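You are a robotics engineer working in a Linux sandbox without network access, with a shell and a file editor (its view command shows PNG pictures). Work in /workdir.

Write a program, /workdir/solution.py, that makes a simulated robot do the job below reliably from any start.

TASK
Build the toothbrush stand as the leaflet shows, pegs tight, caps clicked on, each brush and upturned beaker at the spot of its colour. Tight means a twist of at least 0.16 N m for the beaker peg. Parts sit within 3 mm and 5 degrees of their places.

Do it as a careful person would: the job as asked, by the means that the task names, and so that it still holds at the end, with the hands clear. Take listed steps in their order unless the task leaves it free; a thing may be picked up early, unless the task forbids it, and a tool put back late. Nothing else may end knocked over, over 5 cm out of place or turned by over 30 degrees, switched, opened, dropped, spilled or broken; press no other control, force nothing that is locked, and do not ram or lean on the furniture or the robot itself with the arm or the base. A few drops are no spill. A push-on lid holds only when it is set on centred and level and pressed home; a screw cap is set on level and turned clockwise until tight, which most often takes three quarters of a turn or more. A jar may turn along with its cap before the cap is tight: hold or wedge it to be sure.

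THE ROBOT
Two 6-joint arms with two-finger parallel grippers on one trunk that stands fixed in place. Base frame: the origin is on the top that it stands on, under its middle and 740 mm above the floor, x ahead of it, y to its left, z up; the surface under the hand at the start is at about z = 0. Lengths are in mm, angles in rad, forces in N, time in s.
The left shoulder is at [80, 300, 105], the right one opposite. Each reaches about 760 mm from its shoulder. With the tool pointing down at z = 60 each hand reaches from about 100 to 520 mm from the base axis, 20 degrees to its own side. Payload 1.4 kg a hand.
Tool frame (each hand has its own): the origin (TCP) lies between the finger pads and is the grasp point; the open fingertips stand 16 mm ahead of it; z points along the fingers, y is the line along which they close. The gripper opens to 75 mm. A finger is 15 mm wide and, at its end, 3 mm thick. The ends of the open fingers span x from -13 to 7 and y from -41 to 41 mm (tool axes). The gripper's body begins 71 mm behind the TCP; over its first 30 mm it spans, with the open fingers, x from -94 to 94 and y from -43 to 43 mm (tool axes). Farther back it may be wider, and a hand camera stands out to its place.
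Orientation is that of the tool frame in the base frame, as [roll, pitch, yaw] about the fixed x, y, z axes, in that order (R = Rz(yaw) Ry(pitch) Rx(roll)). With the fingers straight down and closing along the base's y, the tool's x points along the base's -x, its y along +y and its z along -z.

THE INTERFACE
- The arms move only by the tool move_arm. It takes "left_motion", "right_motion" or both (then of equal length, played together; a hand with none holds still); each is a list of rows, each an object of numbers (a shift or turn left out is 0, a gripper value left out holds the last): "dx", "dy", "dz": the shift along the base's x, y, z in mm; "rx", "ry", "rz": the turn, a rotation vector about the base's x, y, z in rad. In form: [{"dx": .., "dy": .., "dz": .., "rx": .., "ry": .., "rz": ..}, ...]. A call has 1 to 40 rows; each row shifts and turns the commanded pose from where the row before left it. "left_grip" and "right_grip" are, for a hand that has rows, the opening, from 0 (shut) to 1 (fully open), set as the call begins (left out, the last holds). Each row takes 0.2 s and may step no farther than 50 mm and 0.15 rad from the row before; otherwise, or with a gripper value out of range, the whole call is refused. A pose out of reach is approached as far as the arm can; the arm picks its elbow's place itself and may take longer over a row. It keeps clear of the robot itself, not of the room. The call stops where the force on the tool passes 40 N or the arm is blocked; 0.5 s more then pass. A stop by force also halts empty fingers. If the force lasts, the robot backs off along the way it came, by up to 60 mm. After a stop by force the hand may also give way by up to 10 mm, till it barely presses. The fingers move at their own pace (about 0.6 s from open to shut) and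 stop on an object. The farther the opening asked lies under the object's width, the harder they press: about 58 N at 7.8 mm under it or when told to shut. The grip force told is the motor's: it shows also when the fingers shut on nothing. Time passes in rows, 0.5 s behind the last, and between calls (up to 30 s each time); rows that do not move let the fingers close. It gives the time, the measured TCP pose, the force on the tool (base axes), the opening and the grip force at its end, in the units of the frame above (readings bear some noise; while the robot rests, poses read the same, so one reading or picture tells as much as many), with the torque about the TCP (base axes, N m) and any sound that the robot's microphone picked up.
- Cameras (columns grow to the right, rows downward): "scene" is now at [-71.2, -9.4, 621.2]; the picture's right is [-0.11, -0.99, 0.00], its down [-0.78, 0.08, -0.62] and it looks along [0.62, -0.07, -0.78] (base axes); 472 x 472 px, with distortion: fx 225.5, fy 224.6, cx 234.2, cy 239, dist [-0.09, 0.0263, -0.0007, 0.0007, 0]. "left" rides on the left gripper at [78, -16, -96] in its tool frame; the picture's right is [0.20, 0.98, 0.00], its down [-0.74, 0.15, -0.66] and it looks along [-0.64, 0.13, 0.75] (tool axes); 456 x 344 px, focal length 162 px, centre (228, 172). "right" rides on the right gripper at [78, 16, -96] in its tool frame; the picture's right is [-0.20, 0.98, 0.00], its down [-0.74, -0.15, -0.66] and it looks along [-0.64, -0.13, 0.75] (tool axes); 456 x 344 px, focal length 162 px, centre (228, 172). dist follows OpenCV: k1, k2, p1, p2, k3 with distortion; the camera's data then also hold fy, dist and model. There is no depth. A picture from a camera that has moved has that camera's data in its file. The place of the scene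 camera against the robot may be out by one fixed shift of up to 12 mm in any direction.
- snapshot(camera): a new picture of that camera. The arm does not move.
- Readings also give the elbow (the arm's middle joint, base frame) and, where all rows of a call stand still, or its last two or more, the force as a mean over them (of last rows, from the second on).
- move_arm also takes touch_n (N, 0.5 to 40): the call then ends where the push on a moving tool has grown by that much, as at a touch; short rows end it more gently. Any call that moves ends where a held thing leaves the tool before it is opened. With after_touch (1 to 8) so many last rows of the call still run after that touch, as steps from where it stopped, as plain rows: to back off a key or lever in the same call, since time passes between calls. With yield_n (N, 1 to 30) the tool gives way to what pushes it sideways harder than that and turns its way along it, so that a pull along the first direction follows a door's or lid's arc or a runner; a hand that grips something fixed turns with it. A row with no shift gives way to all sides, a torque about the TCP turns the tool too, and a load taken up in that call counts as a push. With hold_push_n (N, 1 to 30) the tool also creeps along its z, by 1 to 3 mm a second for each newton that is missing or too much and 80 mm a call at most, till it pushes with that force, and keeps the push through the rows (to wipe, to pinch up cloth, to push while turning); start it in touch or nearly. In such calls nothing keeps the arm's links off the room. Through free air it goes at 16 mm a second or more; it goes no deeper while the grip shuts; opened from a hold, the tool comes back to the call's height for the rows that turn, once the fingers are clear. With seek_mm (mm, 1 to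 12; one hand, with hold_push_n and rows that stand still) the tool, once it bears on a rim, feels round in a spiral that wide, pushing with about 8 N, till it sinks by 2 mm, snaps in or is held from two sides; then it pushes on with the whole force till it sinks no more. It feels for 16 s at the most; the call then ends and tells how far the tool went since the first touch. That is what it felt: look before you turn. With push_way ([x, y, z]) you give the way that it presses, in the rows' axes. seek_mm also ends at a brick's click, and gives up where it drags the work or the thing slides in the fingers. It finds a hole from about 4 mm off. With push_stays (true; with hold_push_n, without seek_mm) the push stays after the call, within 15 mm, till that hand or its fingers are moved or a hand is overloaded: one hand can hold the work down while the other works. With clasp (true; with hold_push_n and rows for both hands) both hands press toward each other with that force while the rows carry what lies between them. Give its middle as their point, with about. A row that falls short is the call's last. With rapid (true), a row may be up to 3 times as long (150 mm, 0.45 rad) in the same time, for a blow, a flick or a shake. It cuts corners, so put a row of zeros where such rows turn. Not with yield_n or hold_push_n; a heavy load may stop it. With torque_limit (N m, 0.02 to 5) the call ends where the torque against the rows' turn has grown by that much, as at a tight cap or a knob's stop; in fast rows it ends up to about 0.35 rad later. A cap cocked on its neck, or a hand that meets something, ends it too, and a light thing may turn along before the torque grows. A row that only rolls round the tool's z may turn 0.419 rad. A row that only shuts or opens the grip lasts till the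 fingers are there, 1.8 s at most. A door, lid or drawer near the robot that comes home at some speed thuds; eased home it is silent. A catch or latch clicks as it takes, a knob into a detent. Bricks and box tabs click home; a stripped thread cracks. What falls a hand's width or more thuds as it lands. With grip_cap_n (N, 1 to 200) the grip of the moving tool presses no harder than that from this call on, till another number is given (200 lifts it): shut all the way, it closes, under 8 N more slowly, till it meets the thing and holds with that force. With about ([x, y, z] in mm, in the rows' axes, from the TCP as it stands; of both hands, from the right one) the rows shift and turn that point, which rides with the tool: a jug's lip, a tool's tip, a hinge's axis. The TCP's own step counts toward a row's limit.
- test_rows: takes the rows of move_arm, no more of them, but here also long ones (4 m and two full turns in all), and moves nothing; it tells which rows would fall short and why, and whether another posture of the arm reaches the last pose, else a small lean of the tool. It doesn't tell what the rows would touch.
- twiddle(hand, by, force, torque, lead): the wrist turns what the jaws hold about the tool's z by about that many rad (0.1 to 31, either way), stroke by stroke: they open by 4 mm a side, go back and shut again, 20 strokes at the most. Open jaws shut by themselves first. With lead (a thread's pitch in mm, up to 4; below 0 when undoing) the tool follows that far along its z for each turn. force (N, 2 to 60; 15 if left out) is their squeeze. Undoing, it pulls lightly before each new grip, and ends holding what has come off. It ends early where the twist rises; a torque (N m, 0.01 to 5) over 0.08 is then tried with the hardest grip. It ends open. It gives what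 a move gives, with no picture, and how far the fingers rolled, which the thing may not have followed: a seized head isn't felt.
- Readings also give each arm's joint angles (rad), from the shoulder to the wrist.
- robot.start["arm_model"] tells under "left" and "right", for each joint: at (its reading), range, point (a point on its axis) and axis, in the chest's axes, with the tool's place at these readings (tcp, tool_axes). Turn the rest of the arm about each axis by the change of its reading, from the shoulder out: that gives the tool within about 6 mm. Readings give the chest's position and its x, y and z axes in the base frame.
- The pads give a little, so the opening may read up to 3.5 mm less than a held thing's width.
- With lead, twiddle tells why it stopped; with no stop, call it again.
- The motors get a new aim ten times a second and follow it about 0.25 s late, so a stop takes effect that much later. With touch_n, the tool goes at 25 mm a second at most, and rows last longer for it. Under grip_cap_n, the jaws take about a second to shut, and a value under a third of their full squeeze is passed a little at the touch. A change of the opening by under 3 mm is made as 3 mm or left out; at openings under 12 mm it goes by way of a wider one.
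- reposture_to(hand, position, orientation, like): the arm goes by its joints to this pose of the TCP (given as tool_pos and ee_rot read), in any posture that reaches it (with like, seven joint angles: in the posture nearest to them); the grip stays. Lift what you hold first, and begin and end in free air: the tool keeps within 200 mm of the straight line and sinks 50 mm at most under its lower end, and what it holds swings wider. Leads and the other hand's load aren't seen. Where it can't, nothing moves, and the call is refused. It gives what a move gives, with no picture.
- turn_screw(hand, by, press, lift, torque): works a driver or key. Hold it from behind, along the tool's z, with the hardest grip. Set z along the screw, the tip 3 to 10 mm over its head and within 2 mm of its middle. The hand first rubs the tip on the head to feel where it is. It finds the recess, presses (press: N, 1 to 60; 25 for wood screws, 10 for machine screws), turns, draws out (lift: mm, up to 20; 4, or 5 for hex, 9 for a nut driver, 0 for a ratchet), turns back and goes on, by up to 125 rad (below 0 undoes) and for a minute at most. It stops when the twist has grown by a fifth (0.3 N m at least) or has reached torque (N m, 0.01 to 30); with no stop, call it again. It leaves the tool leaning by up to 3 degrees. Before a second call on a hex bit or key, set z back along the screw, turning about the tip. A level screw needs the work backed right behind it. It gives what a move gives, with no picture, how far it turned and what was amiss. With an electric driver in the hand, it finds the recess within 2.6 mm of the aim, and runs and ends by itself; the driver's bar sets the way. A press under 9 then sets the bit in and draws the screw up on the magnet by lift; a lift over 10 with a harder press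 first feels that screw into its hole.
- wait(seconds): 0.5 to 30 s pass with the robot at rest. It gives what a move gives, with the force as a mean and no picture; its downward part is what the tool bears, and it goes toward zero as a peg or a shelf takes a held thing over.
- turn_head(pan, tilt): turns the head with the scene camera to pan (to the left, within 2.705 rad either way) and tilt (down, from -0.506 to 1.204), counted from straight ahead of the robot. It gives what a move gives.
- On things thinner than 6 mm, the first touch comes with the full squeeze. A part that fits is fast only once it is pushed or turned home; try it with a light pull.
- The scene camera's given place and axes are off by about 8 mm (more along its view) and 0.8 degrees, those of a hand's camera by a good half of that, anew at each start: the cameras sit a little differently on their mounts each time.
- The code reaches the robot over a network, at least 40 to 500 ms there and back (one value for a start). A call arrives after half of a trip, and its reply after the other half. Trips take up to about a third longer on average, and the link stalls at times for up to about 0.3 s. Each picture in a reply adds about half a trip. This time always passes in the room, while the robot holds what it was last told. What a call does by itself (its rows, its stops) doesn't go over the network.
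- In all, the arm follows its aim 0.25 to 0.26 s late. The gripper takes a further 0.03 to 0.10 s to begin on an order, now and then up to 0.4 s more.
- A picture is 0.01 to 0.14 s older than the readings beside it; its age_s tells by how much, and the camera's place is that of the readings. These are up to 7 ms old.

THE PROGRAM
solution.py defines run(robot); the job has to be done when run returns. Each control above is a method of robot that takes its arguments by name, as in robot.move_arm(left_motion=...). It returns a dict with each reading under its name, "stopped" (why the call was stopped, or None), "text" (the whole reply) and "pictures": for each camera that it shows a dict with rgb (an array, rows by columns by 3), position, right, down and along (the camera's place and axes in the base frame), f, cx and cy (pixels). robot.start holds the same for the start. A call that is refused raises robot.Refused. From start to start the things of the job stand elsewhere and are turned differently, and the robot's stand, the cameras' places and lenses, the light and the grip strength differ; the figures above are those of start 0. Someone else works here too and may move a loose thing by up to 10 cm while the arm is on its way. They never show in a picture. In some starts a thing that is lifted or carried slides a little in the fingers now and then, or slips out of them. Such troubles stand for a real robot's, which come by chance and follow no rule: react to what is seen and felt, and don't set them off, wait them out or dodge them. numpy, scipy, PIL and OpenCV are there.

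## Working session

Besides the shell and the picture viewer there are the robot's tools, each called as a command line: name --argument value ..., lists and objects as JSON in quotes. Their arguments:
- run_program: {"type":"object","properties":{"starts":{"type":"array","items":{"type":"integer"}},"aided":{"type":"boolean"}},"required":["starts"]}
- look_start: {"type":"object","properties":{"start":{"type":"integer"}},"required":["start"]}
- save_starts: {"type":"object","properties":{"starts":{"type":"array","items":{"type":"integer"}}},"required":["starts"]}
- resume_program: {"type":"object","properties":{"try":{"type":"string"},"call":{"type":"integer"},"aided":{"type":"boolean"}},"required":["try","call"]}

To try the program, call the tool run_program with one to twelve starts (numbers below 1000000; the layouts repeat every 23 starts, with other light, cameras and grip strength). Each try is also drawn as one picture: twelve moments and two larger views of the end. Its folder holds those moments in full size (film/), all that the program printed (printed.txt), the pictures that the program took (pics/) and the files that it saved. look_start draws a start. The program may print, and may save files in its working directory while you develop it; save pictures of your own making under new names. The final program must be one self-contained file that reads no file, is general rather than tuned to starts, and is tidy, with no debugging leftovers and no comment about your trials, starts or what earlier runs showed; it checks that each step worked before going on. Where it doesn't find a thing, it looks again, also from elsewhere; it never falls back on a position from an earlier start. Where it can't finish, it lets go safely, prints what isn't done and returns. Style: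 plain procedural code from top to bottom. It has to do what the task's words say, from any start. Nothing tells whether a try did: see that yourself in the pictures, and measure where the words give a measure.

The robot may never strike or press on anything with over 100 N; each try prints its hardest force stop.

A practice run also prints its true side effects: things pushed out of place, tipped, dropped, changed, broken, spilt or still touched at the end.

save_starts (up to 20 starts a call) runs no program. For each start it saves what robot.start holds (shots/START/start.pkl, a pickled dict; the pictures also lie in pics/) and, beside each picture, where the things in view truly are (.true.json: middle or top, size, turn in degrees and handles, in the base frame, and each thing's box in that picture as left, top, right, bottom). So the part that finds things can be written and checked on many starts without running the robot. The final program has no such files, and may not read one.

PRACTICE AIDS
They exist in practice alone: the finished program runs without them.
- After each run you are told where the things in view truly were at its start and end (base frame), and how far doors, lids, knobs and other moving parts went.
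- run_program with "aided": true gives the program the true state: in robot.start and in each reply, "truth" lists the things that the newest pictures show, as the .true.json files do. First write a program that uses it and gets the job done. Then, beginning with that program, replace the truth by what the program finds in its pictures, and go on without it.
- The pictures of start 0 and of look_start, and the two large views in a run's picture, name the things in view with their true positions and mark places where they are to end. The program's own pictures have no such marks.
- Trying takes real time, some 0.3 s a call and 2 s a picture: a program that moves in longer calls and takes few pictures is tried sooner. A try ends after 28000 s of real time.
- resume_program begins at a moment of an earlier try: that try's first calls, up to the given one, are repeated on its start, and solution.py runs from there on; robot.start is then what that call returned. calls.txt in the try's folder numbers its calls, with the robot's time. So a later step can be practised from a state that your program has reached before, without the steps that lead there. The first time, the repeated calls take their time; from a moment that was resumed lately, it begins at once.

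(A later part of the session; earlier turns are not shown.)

View /workdir/v/a.png

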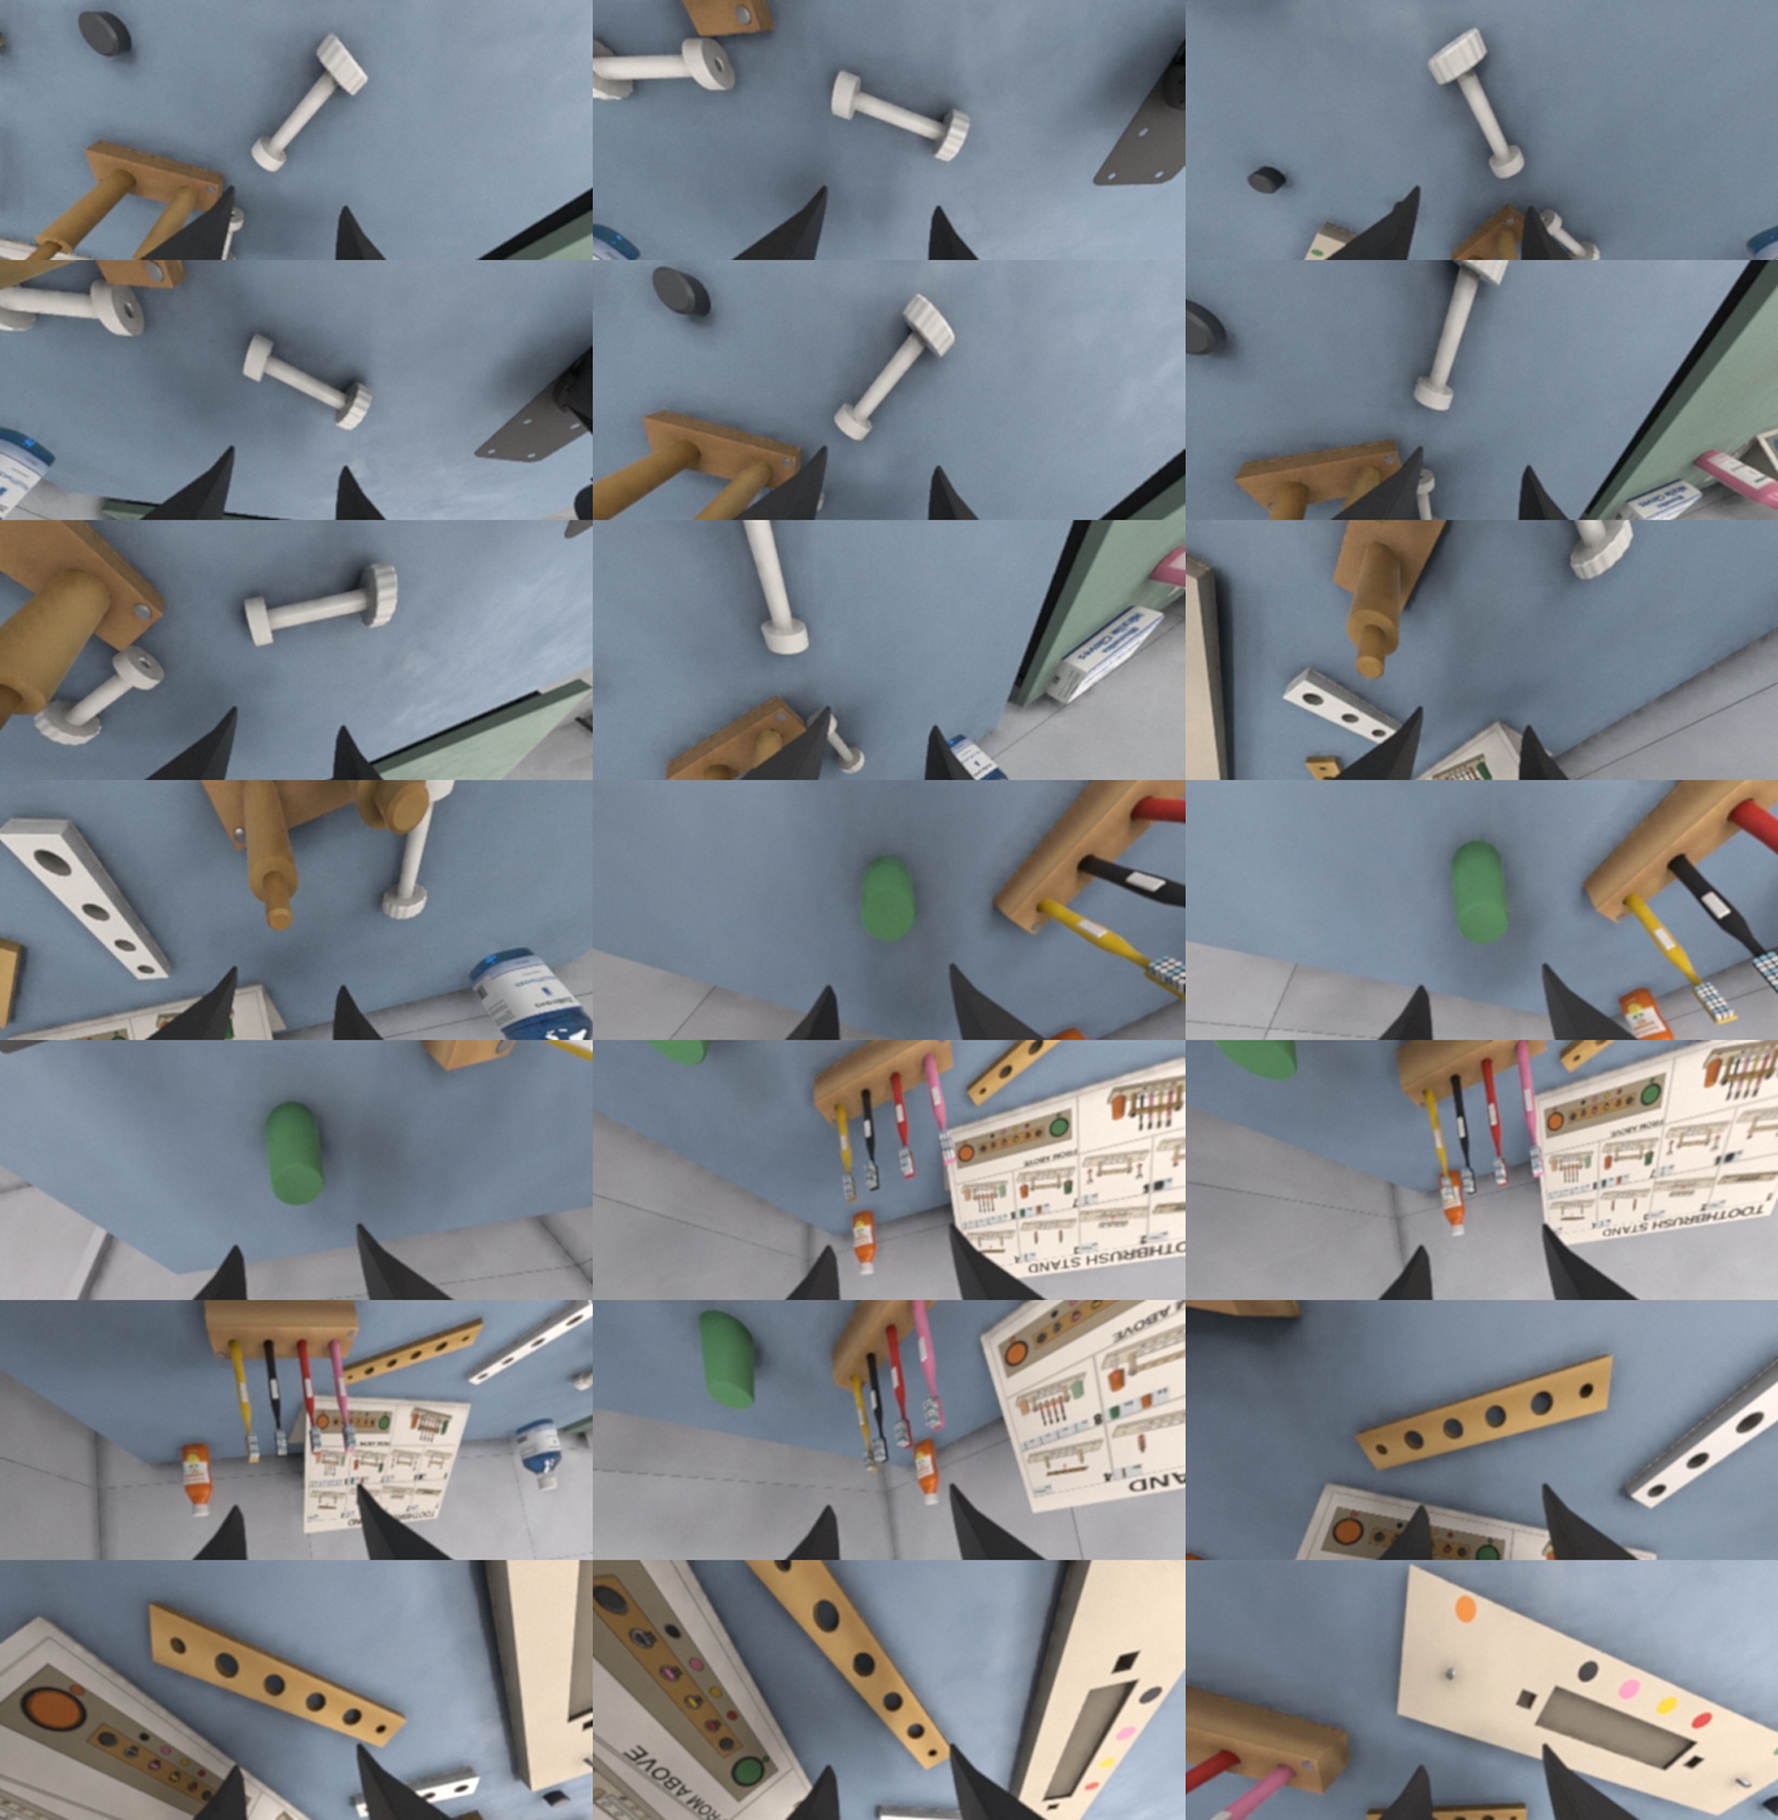

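```bash
cd /workdir; python3 - <<'E'
import sys; sys.path.insert(0,'dev')
from mont import *
S=snaps('runs/007_start3/log.pkl')
g=lambda i:np.asarray(S[i][3]['pictures'][S[i][1]]['rgb'])
a=cv2.resize(g(16)[:200,290:456],None,fx=4,fy=4,interpolation=cv2.INTER_CUBIC)
b=cv2.resize(g(20)[:133,150:290],None,fx=6,fy=6,interpolation=cv2.INTER_CUBIC)
c=cv2.resize(g(21)[:160,170:300],None,fx=5,fy=5,interpolation=cv2.INTER_CUBIC)
mont([a,b,c],3,'v/a.png')
p=S[3][3]['pictures']['left'];print({k:v for k,v in p.items() if k!='rgb'})
print({k:v for k,v in S[3][2].items() if k not in('text','pictures')})
for s in range(0,23):
    st=pickle.load(open(f'shots/{s}/start.pkl','rb'));print(s,st['left_tool_pos'],st['right_tool_pos'],st['head pan, tilt'],np.round(st['pictures']['scene']['position']),st['pictures']['left']['f'],st['pictures']['right']['f'])
E
```

```text
{'position': array([278.1, 232. , 163.4]), 'right': array([-0.9986, -0.0181, -0.0506]), 'down': array([-0.0524,  0.5399,  0.8401]), 'along': array([ 0.0121,  0.8415, -0.54  ]), 'f': 162.5, 'cx': 228.0, 'cy': 172.0, 'age_s': 0.014}
{'stopped': None, 'time_s': 25.4, 'left_tool_pos': [279.9, 335.6, 93.3], 'left_ee_rot': [3.135, 0.288, -1.752], 'left_force': [3.2, -0.9, 1.6], 'left_mean force': [3.31, -0.68, 1.61], 'left_wrist_torque': [-0.06, 0.04, -0.04], 'left_finger_gap': 75.1, 'left_grasp_force': 0.0, 'left_joint angles': [-0.138, -0.209, 0.0, 2.119, 1.148, 1.845, 1.241], 'left_elbow': [25.0, 295.1, 362.9], 'right_tool_pos': [226.9, -505.8, 256.7], 'right_ee_rot': [-3.131, 0.681, 2.267], 'right_force': [0.6, -1.0, 0.7], 'right_mean force': [0.61, -0.91, 0.99], 'right_wrist_torque': [0.04, 0.04, 0.0], 'right_finger_gap': 75.1, 'right_grasp_force': 0.0, 'right_joint angles': [-0.885, -0.365, 0.0, 1.682, 1.145, 1.576, -0.009],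 'right_elbow': [12.8, -243.0, 352.2], 'chest position': [0.2, -0.1, 105.0], 'chest axes': [[1.0, 0.0, 0.0], [0.0, 1.0, 0.0], [0.0, 0.0, 1.0]], 'head pan, tilt': [-0.236, 1.108]}
0 [397.0, 294.5, 114.7] [252.0, -487.4, 118.6] [-0.105, 0.902] [-71.  -9. 621.] 162.5 162.5
1 [397.4, 294.4, 117.4] [212.2, -515.2, 123.4] [-0.155, 0.929] [-74. -13. 619.] 162.5 162.5
2 [397.4, 295.3, 110.0] [216.9, -512.1, 118.6] [-0.145, 0.948] [-75. -12. 617.] 162.5 162.5
3 [396.6, 294.7, 121.7] [228.5, -506.2, 124.4] [-0.236, 1.108] [-89. -17. 604.] 162.5 162.5
4 [397.4, 294.8, 114.3] [240.6, -497.3, 117.9] [-0.058, 0.911] [-71.  -5. 620.] 162.5 162.5
5 [397.1, 295.3, 118.1] [229.6, -502.9, 128.8] [-0.068, 1.051] [-83.  -5. 609.] 162.5 162.5
6 [397.6, 294.7, 114.3] [211.2, -516.4, 118.5] [-0.143, 0.949] [-75. -12. 617.] 162.5 162.5
7 [397.9, 294.9, 123.2] [230.3, -502.0, 127.6] [-0.098, 1.101] [-87.  -7. 605.] 162.5 162.5
8 [398.0, 294.9, 115.9] [218.8, -512.9, 121.5] [-0.133, 0.836] [-67. -12. 627.] 162.5 162.5
9 [157.4, 539.0, 130.1] [308.9, -295.2, 293.0] [0.501, 1.141] [-99.  33. 602.] 162.5 162.5
10 [397.9, 294.8, 117.9] [197.7, -525.3, 128.0] [-0.244, 0.782] [-66. -24. 632.] 162.5 162.5
11 [397.5, 296.7, 113.9] [234.9, -499.9, 120.6] [-0.103, 1.129] [-90.  -7. 603.] 162.5 162.5
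12 [397.3, 295.2, 114.9] [222.8, -508.8, 121.4] [-0.134, 0.969] [-76. -11. 616.] 162.5 162.5
13 [398.0, 294.6, 125.6] [396.7, -299.2, 131.4] [-0.185, 1.101] [-88. -14. 605.] 162.5 162.5
14 [398.0, 295.0, 112.2] [192.3, -528.1, 124.7] [-0.23, 0.986] [-79. -19. 614.] 162.5 162.5
15 [395.1, 294.6, 122.1] [298.9, -242.2, 126.5] [0.408, 1.182] [-100.   26.  600.] 162.5 162.5
16 [397.5, 294.3, 117.5] [182.2, -528.2, 123.8] [-0.222, 1.073] [-86. -17. 607.] 162.5 162.5
17 [397.2, 295.2, 115.0] [194.0, -626.3, 115.9] [-0.284, 1.068] [-87. -21. 608.] 162.5 162.5
18 [397.9, 295.4, 117.8] [397.0, -298.7, 125.7] [-0.162, 0.888] [-71. -15. 622.] 162.5 162.5
19 [396.9, 294.7, 112.5] [274.2, -586.0, 116.0] [-0.14, 1.201] [-96.  -9. 598.] 162.5 162.5
20 [397.6, 294.4, 107.1] [199.8, -522.1, 120.9] [-0.234, 0.923] [-75. -20. 619.] 162.5 162.5
21 [397.9, 295.0, 111.1] [170.1, -534.4, 122.5] [-0.202, 0.967] [-77. -17. 616.] 162.5 162.5
22 [197.2, 624.9, 107.7] [298.8, -242.5, 127.3] [0.337, 1.147] [-95.  23. 602.] 162.5 162.5
```

View /workdir/v/a.png

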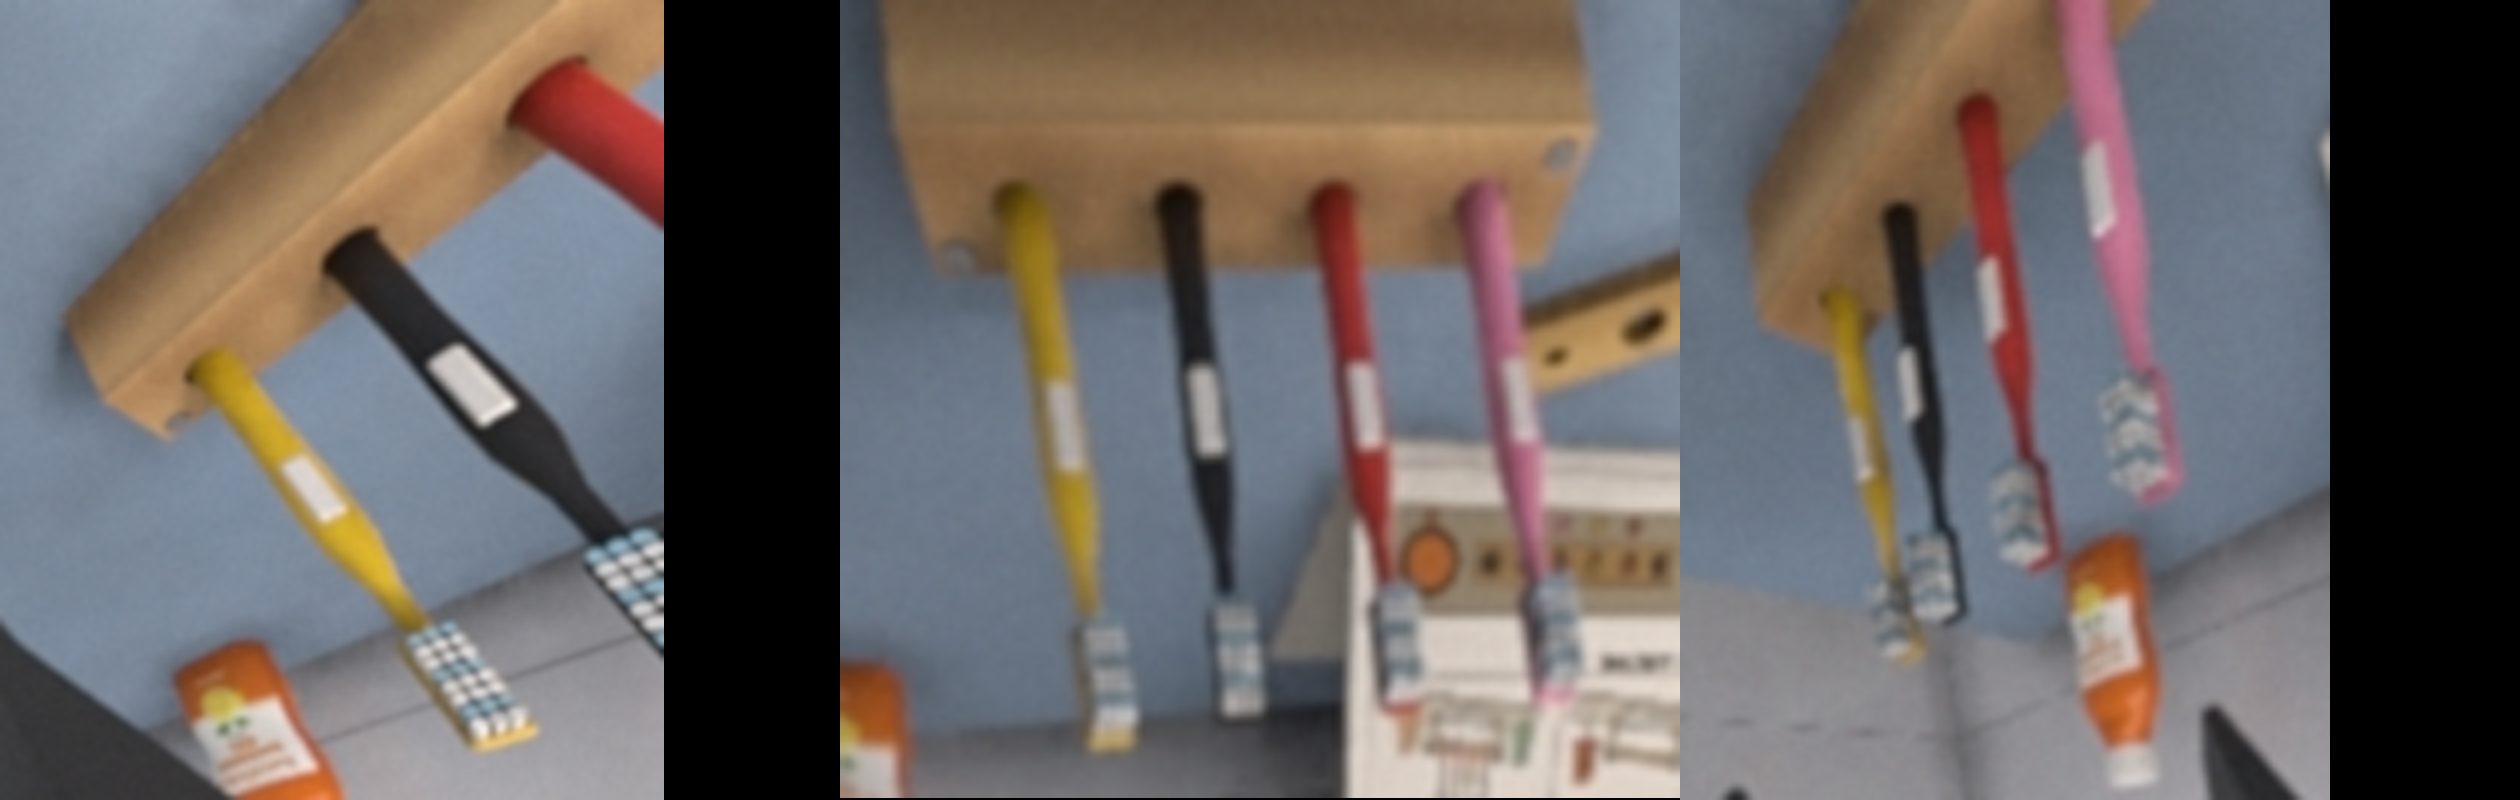

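```bash
mkdir -p /workdir/src; cd /workdir/src; cat > a_geometry.py <<'E'
"""Builds the toothbrush stand with two arms.

Every thing is a few convex solids whose outlines are fitted to the pictures. One Kalman
filter holds the places of the things together with the errors of arms and cameras.
Lengths are in mm, angles in rad, and a pose is a 4 x 4 matrix.
"""
from types import SimpleNamespace as Bag

import cv2
import numpy as np
from numpy.linalg import inv, norm
from scipy.sparse.csgraph import dijkstra
from scipy.spatial.transform import Rotation

PI = np.pi
X, Y, Z = 0, 1, 2
RANDOM = np.random.default_rng(0)
cv2.setNumThreads(1)


# ---------------------------------------------------------------- geometry

def pose_of(rotation, position):
    pose = np.zeros(np.broadcast_shapes(np.shape(rotation)[:-2], np.shape(position)[:-1]) + (4, 4))
    pose[..., :3, :3], pose[..., :3, 3], pose[..., 3, 3] = rotation, position, 1
    return pose


def shift(x=0.0, y=0.0, z=0.0):
    return pose_of(np.eye(3), np.stack(np.broadcast_arrays(x, y, z), -1))


def turn(axis, angle):
    i, j = (axis + 1) % 3, (axis + 2) % 3
    pose = np.zeros(np.shape(angle) + (4, 4))
    pose[..., i, i] = pose[..., j, j] = np.cos(angle)
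    pose[..., j, i] = np.sin(angle)
    pose[..., i, j] = -pose[..., j, i]
    pose[..., axis, axis] = pose[..., 3, 3] = 1
    return pose


def twist(step):
    """The pose for a shift followed by a rotation vector."""
    step = np.asarray(step, float)
    return pose_of(Rotation.from_rotvec(step[..., 3:]).as_matrix(), step[..., :3])


def untwist(pose):
    return np.concatenate([pose[..., :3, 3], Rotation.from_matrix(pose[..., :3, :3]).as_rotvec()], -1)


def adjoint(pose):
    """Takes a small twist from the pose's own axes to those of its parent."""
    (x, y, z), rotation = pose[:3, 3], pose[:3, :3]
    out = np.zeros((6, 6))
    out[:3, :3] = out[3:, 3:] = rotation
    out[:3, 3:] = np.array([[0, -z, y], [z, 0, -x], [-y, x, 0]]) @ rotation
    return out


def carry(pose, points):
    return np.asarray(points) @ np.swapaxes(pose[..., :3, :3], -1, -2) + (
        pose[..., None, :3, 3] if pose.ndim > 2 else pose[:3, 3])


def unit(vectors):
    return vectors / (norm(vectors, axis=-1, keepdims=True) + 1e-12)


def loft(low, high, paint, mark=False):
    """The convex solid between two polygons. A mark is a hole or spot drawn on a face."""
    low, high = np.array(low, float), np.array(high, float)
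    n = len(low)
    i, j = np.arange(n), (np.arange(n) + 1) % n
    corners = np.r_[low, high]
    centre = corners.mean(0)
    middles = np.r_[(low + low[j] + high + high[j]) / 4, [low.mean(0), high.mean(0)]]
    ends = [np.cross(end[1] - end[0], end[2] - end[1]) for end in (low, high)]
    normals = unit(np.r_[np.cross(low[j] - low + high[j] - high, high - low + high[j] - low[j]), ends])
    normals *= np.sign(((middles - centre) * normals).sum(1))[:, None]
    edges = np.r_[np.c_[i, j, i, 0 * i + n], np.c_[i + n, j + n, i, 0 * i + n + 1], np.c_[j, j + n, i, j]]
    return Bag(corners=corners, centre=centre, radius=norm(corners - centre, axis=1).max(), middles=middles,
               normals=normals, offsets=(normals * middles).sum(1), edges=edges, paint=paint, mark=mark,
               sharp=(normals[edges[:, 2]] * normals[edges[:, 3]]).sum(1) < 0.7)


def box(x, y, low, high, length, width, paint, mark=False):
    ring = np.array([(-1, -1), (1, -1), (1, 1), (-1, 1)]) * [length / 2, width / 2] + [x, y]
    return loft(np.c_[ring, [low] * 4], np.c_[ring, [high] * 4], paint, mark)


def cone(x, y, low, high, lower_width, upper_width, paint, mark=False):
    angles = np.arange(24) * PI / 12
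    ring = np.c_[np.cos(angles), np.sin(angles)] * 0.503
    return loft(np.c_[ring * lower_width + [x, y], [low] * 24], np.c_[ring * upper_width + [x, y], [high] * 24],
                paint, mark)


def disc(x, y, z, width, paint):
    return cone(x, y, z - 0.02, z + 0.02, width, width, paint, True)
E
cat > /workdir/dev/t_colors.py <<'E'
import pickle,json,numpy as np,cv2,sys
sys.path.insert(0,'dev')
from mont import *
ims=[np.asarray(pickle.load(open(f'shots/{s}/start.pkl','rb'))['pictures']['scene']['rgb'])[90:400] for s in (1,2,9,13,15,17,19,22,30)]
mont(ims,3,'v/a.png',1.4)
for s in range(40):
    for t in json.load(open(f'shots/{s}/pics/000_scene.true.json'))['things']:
        if 'leaf' in t['name'] or 'foot' in t['name']: print(s,t['name'],t['centre'],t['size'],t['yaw'],t['tilt'],end=' | ')
E
cd /workdir; python3 dev/t_colors.py | cut -c1-2500
```

```text
5 stand foot [258.0, -60.0, 16.0] [360.0, 90.0, 31.0] -90.0 0 | 6 leaflet [518.0, -68.0, 133.0] [420.0, 193.0, 265.0] -86.0 0 | 7 leaflet [619.0, -11.0, 133.0] [420.0, 193.0, 265.0] -89.0 0 | 7 stand foot [258.0, -60.0, 16.0] [360.0, 90.0, 31.0] -90.0 0 | 9 leaflet [475.0, -62.0, 133.0] [420.0, 193.0, 265.0] -138.0 0 | 13 leaflet [591.0, -99.0, 133.0] [420.0, 193.0, 265.0] -103.0 0 | 13 stand foot [258.0, -60.0, 16.0] [360.0, 90.0, 31.0] -90.0 0 | 14 stand foot [258.0, -110.0, 16.0] [360.0, 90.0, 31.0] -90.0 0 | 15 stand foot [211.0, 199.0, 16.0] [360.0, 90.0, 31.0] -135.0 0 | 16 leaflet [609.0, -62.0, 133.0] [420.0, 193.0, 265.0] -91.0 0 | 18 stand foot [258.0, -60.0, 16.0] [360.0, 90.0, 31.0] -90.0 0 | 18 leaflet [622.0, 32.0, 133.0] [420.0, 193.0, 265.0] -93.0 0 | 20 leaflet [636.0, -30.0, 133.0] [420.0, 193.0, 265.0] -86.0 0 | 22 leaflet [545.0, -11.0, 133.0] [420.0, 193.0, 265.0] -132.0 0 | 28 stand foot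 [258.0, -60.0, 16.0] [360.0, 90.0, 31.0] -90.0 0 | 29 leaflet [518.0, -68.0, 133.0] [420.0, 193.0, 265.0] -86.0 0 | 30 leaflet [619.0, -11.0, 133.0] [420.0, 193.0, 265.0] -89.0 0 | 32 leaflet [475.0, -62.0, 133.0] [420.0, 193.0, 265.0] -138.0 0 | 32 stand foot [211.0, 199.0, 16.0] [360.0, 90.0, 31.0] -135.0 0 | 34 leaflet [634.0, -11.0, 133.0] [420.0, 193.0, 265.0] -91.0 0 | 36 leaflet [591.0, -99.0, 133.0] [420.0, 193.0, 265.0] -103.0 0 | 36 stand foot [258.0, -60.0, 16.0] [360.0, 90.0, 31.0] -90.0 0 | 37 stand foot [258.0, -110.0, 16.0] [360.0, 90.0, 31.0] -90.0 0 | 38 stand foot [211.0, 199.0, 16.0] [360.0, 90.0, 31.0] -135.0 0 | 39 leaflet [609.0, -62.0, 133.0] [420.0, 193.0, 265.0] -91.0 0 | 
```

View /workdir/v/a.png

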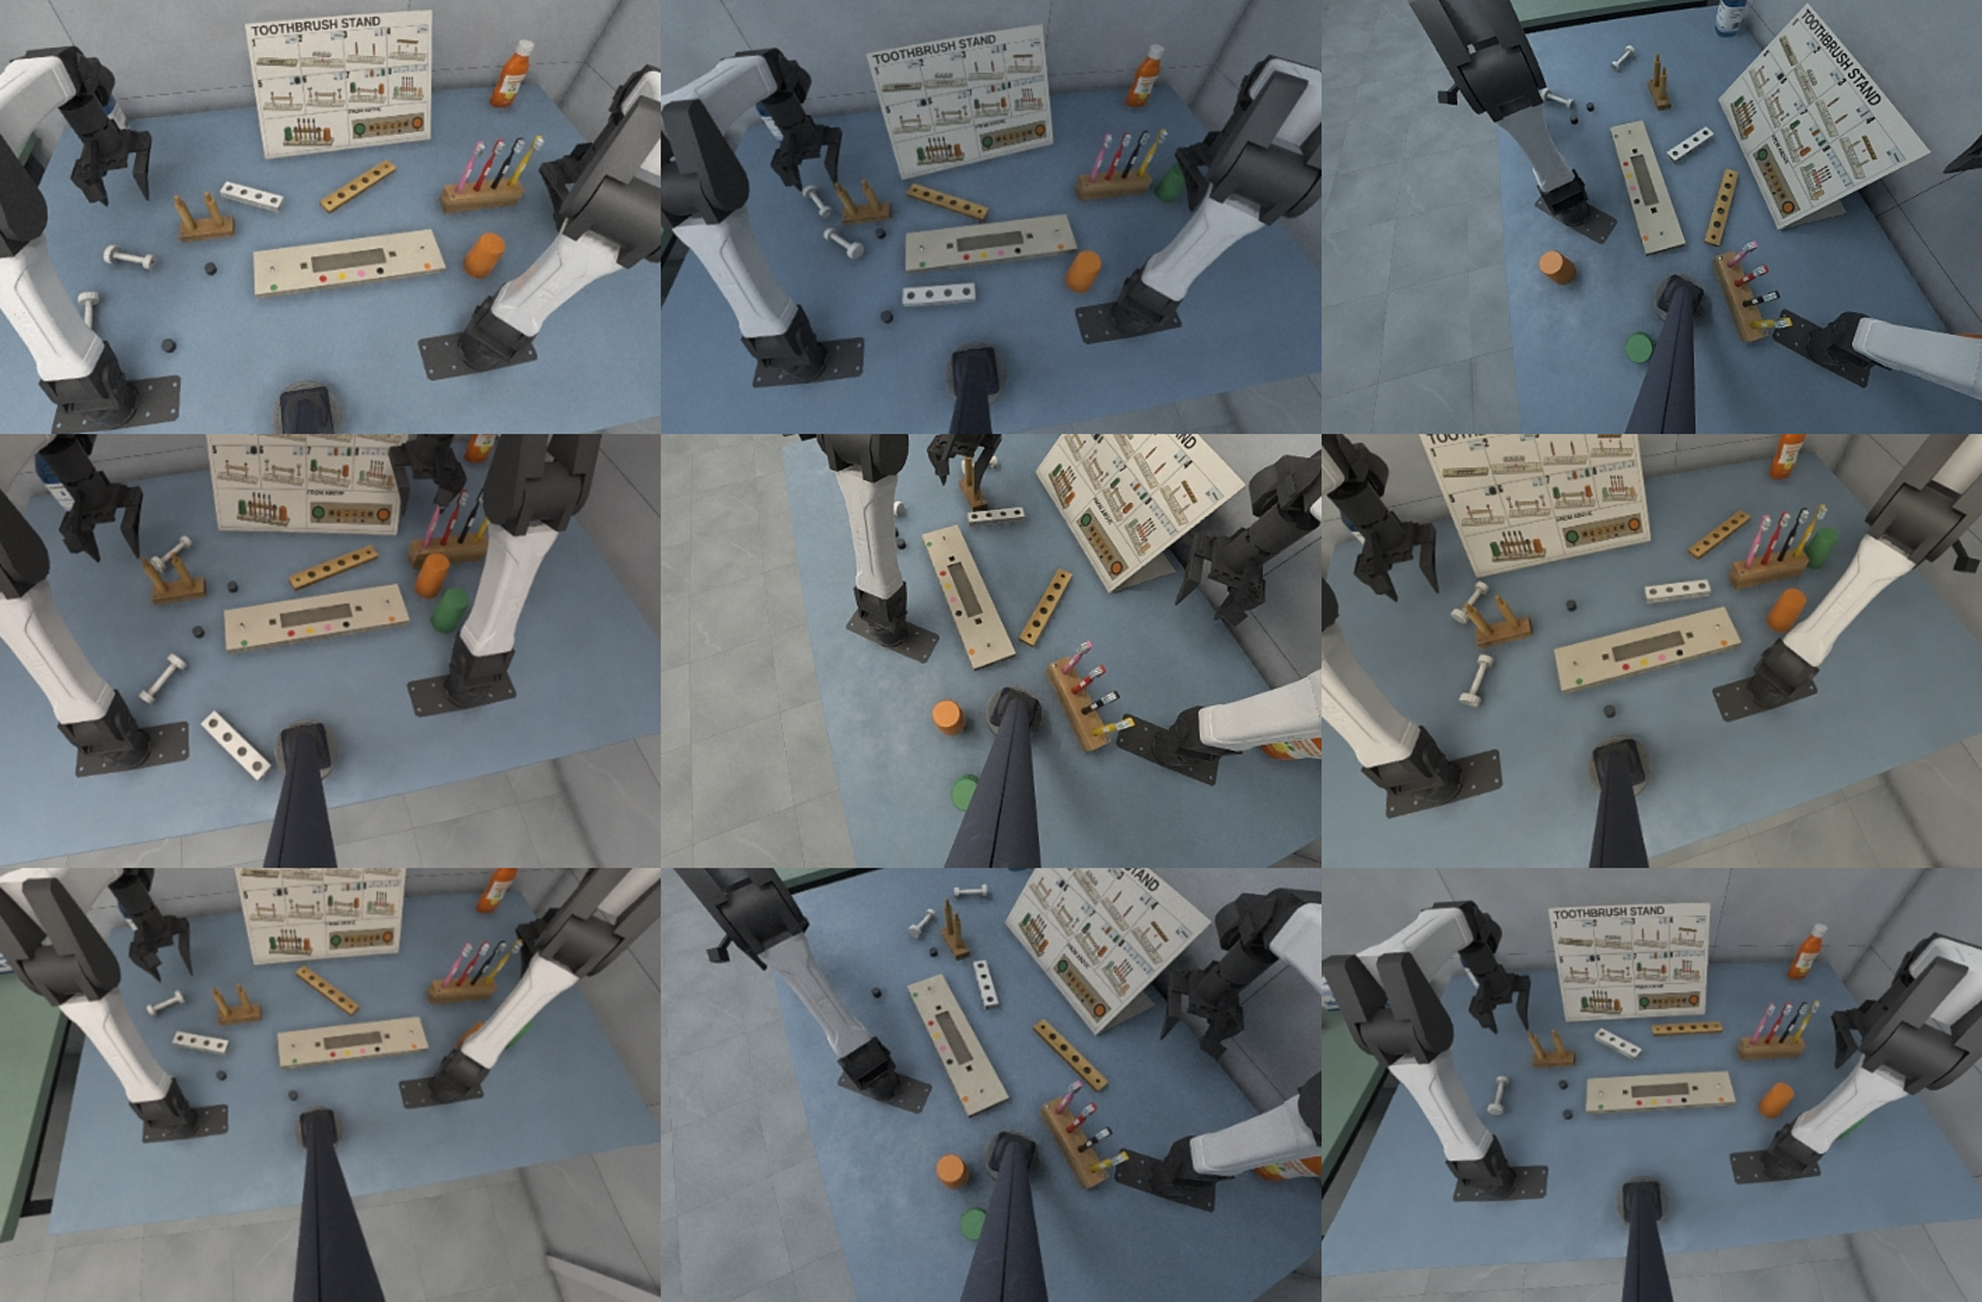

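```bash
cd /workdir; python3 - <<'E'
import sys; sys.path.insert(0,'dev')
from mont import *
np.set_printoptions(precision=2,suppress=True,linewidth=200)
for run in ('runs/007_start3','runs/006_start0'):
  S=snaps(run+'/log.pkl')
  o=[]
  for i,e in enumerate(S[:34]):
    im=np.asarray(e[3]['pictures'][e[1]]['rgb']).astype(np.float32);L=np.log(im+4)
    bl=L[...,2]-L[...,0];m=(bl>np.percentile(bl[:150],70))&(im.min(2)>25);m[150:]=False
    t=np.median(L[m],0);o.append([t[0]-t[2],t[1]-(t[0]+t[2])/2,t.mean(),np.mean((im/255)**2.2),L[300:330,200:260].mean()])
  print(run,''.join(e[1][0] for e in S[:34]));print(np.array(o).T)
E
python3 - <<'E'
import sys; sys.path.insert(0,'/workdir/dev')
from mont import *
S=snaps('/workdir/runs/007_start3/log.pkl')
mont([np.asarray(S[i][3]['pictures'][S[i][1]]['rgb']) for i in (3,27,44,47,49,30,33,36,39)],3,'/workdir/v/a.png',1.3)
E
```

```text
runs/007_start3 lllllllllllllllrrrrrrrrrrrrrrlsrls
[[-0.23 -0.24 -0.24 -0.24 -0.23 -0.23 -0.22 -0.23 -0.25 -0.24 -0.25 -0.24 -0.23 -0.25 -0.24 -0.23 -0.24 -0.24 -0.23 -0.22 -0.24 -0.22 -0.23 -0.23 -0.19 -0.22 -0.22 -0.23 -0.21 -0.24 -0.04 -0.2
  -0.24 -0.04]
 [ 0.01  0.    0.01  0.    0.    0.01 -0.    0.01  0.    0.01 -0.    0.01  0.01  0.01  0.01 -0.01  0.   -0.   -0.01 -0.   -0.   -0.   -0.01 -0.01 -0.01 -0.01 -0.    0.   -0.    0.01 -0.   -0.01
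   0.01 -0.01]
 [ 4.94  4.81  4.9   4.81  4.92  4.87  4.77  4.94  4.9   4.91  4.8   4.9   4.82  4.85  4.83  4.86  4.97  4.89  4.84  4.85  4.76  4.83  4.71  4.74  4.89  4.82  4.77  4.62  5.09  4.89  4.94  4.91
   4.86  4.92]
 [ 0.24  0.22  0.2   0.23  0.21  0.21  0.24  0.25  0.29  0.3   0.24  0.26  0.21  0.22  0.23  0.2   0.28  0.26  0.33  0.36  0.28  0.31  0.22  0.27  0.31  0.3   0.28  0.23  0.38  0.27  0.25  0.32
   0.25  0.26]
 [ 3.95  3.86  3.83  3.75  4.02  4.01  3.83  4.08  3.92  3.81  3.64  3.87  3.89  3.86  3.85  3.7   3.74  3.71  3.6   3.47  3.46  3.55  3.67  3.6   3.53  3.84  3.61  3.41  4.04  3.72  4.37  3.86
   3.68  4.38]]
runs/006_start0 llllllllllllllllllllllllllllllllll
[[-0.31 -0.32 -0.31 -0.3  -0.3  -0.31 -0.31 -0.3  -0.3  -0.3  -0.31 -0.31 -0.3  -0.31 -0.3  -0.31 -0.31 -0.31 -0.31 -0.3  -0.3  -0.3  -0.29 -0.3  -0.3  -0.31 -0.31 -0.31 -0.3  -0.31 -0.31 -0.31
  -0.31 -0.31]
 [ 0.03  0.03  0.03  0.03  0.03  0.03  0.03  0.03  0.03  0.03  0.03  0.03  0.03  0.03  0.03  0.03  0.03  0.03  0.03  0.03  0.03  0.03  0.03  0.03  0.03  0.03  0.03  0.03  0.02  0.03  0.03  0.03
   0.03  0.03]
 [ 4.93  4.96  4.92  4.97  4.96  4.86  4.86  4.91  4.93  4.94  4.92  4.94  5.04  4.88  4.98  4.91  4.93  4.94  4.98  4.96  4.95  4.98  4.9   5.    4.91  4.9   4.98  4.86  4.87  4.99  4.88  4.87
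   4.88  4.85]
 [ 0.21  0.26  0.26  0.26  0.22  0.23  0.24  0.24  0.23  0.24  0.25  0.23  0.28  0.2   0.25  0.22  0.28  0.21  0.23  0.27  0.23  0.29  0.23  0.26  0.23  0.19  0.25  0.22  0.22  0.25  0.26  0.25
   0.26  0.24]
 [ 3.43  3.5   3.25  3.62  3.65  3.32  3.64  3.23  3.65  3.24  3.6   3.59  3.81  3.27  3.26  3.38  3.67  3.67  3.28  3.54  3.56  3.5   3.45  3.25  3.71  3.44  3.59  3.36  3.73  3.44  3.26  3.23
   3.24  3.22]]
```

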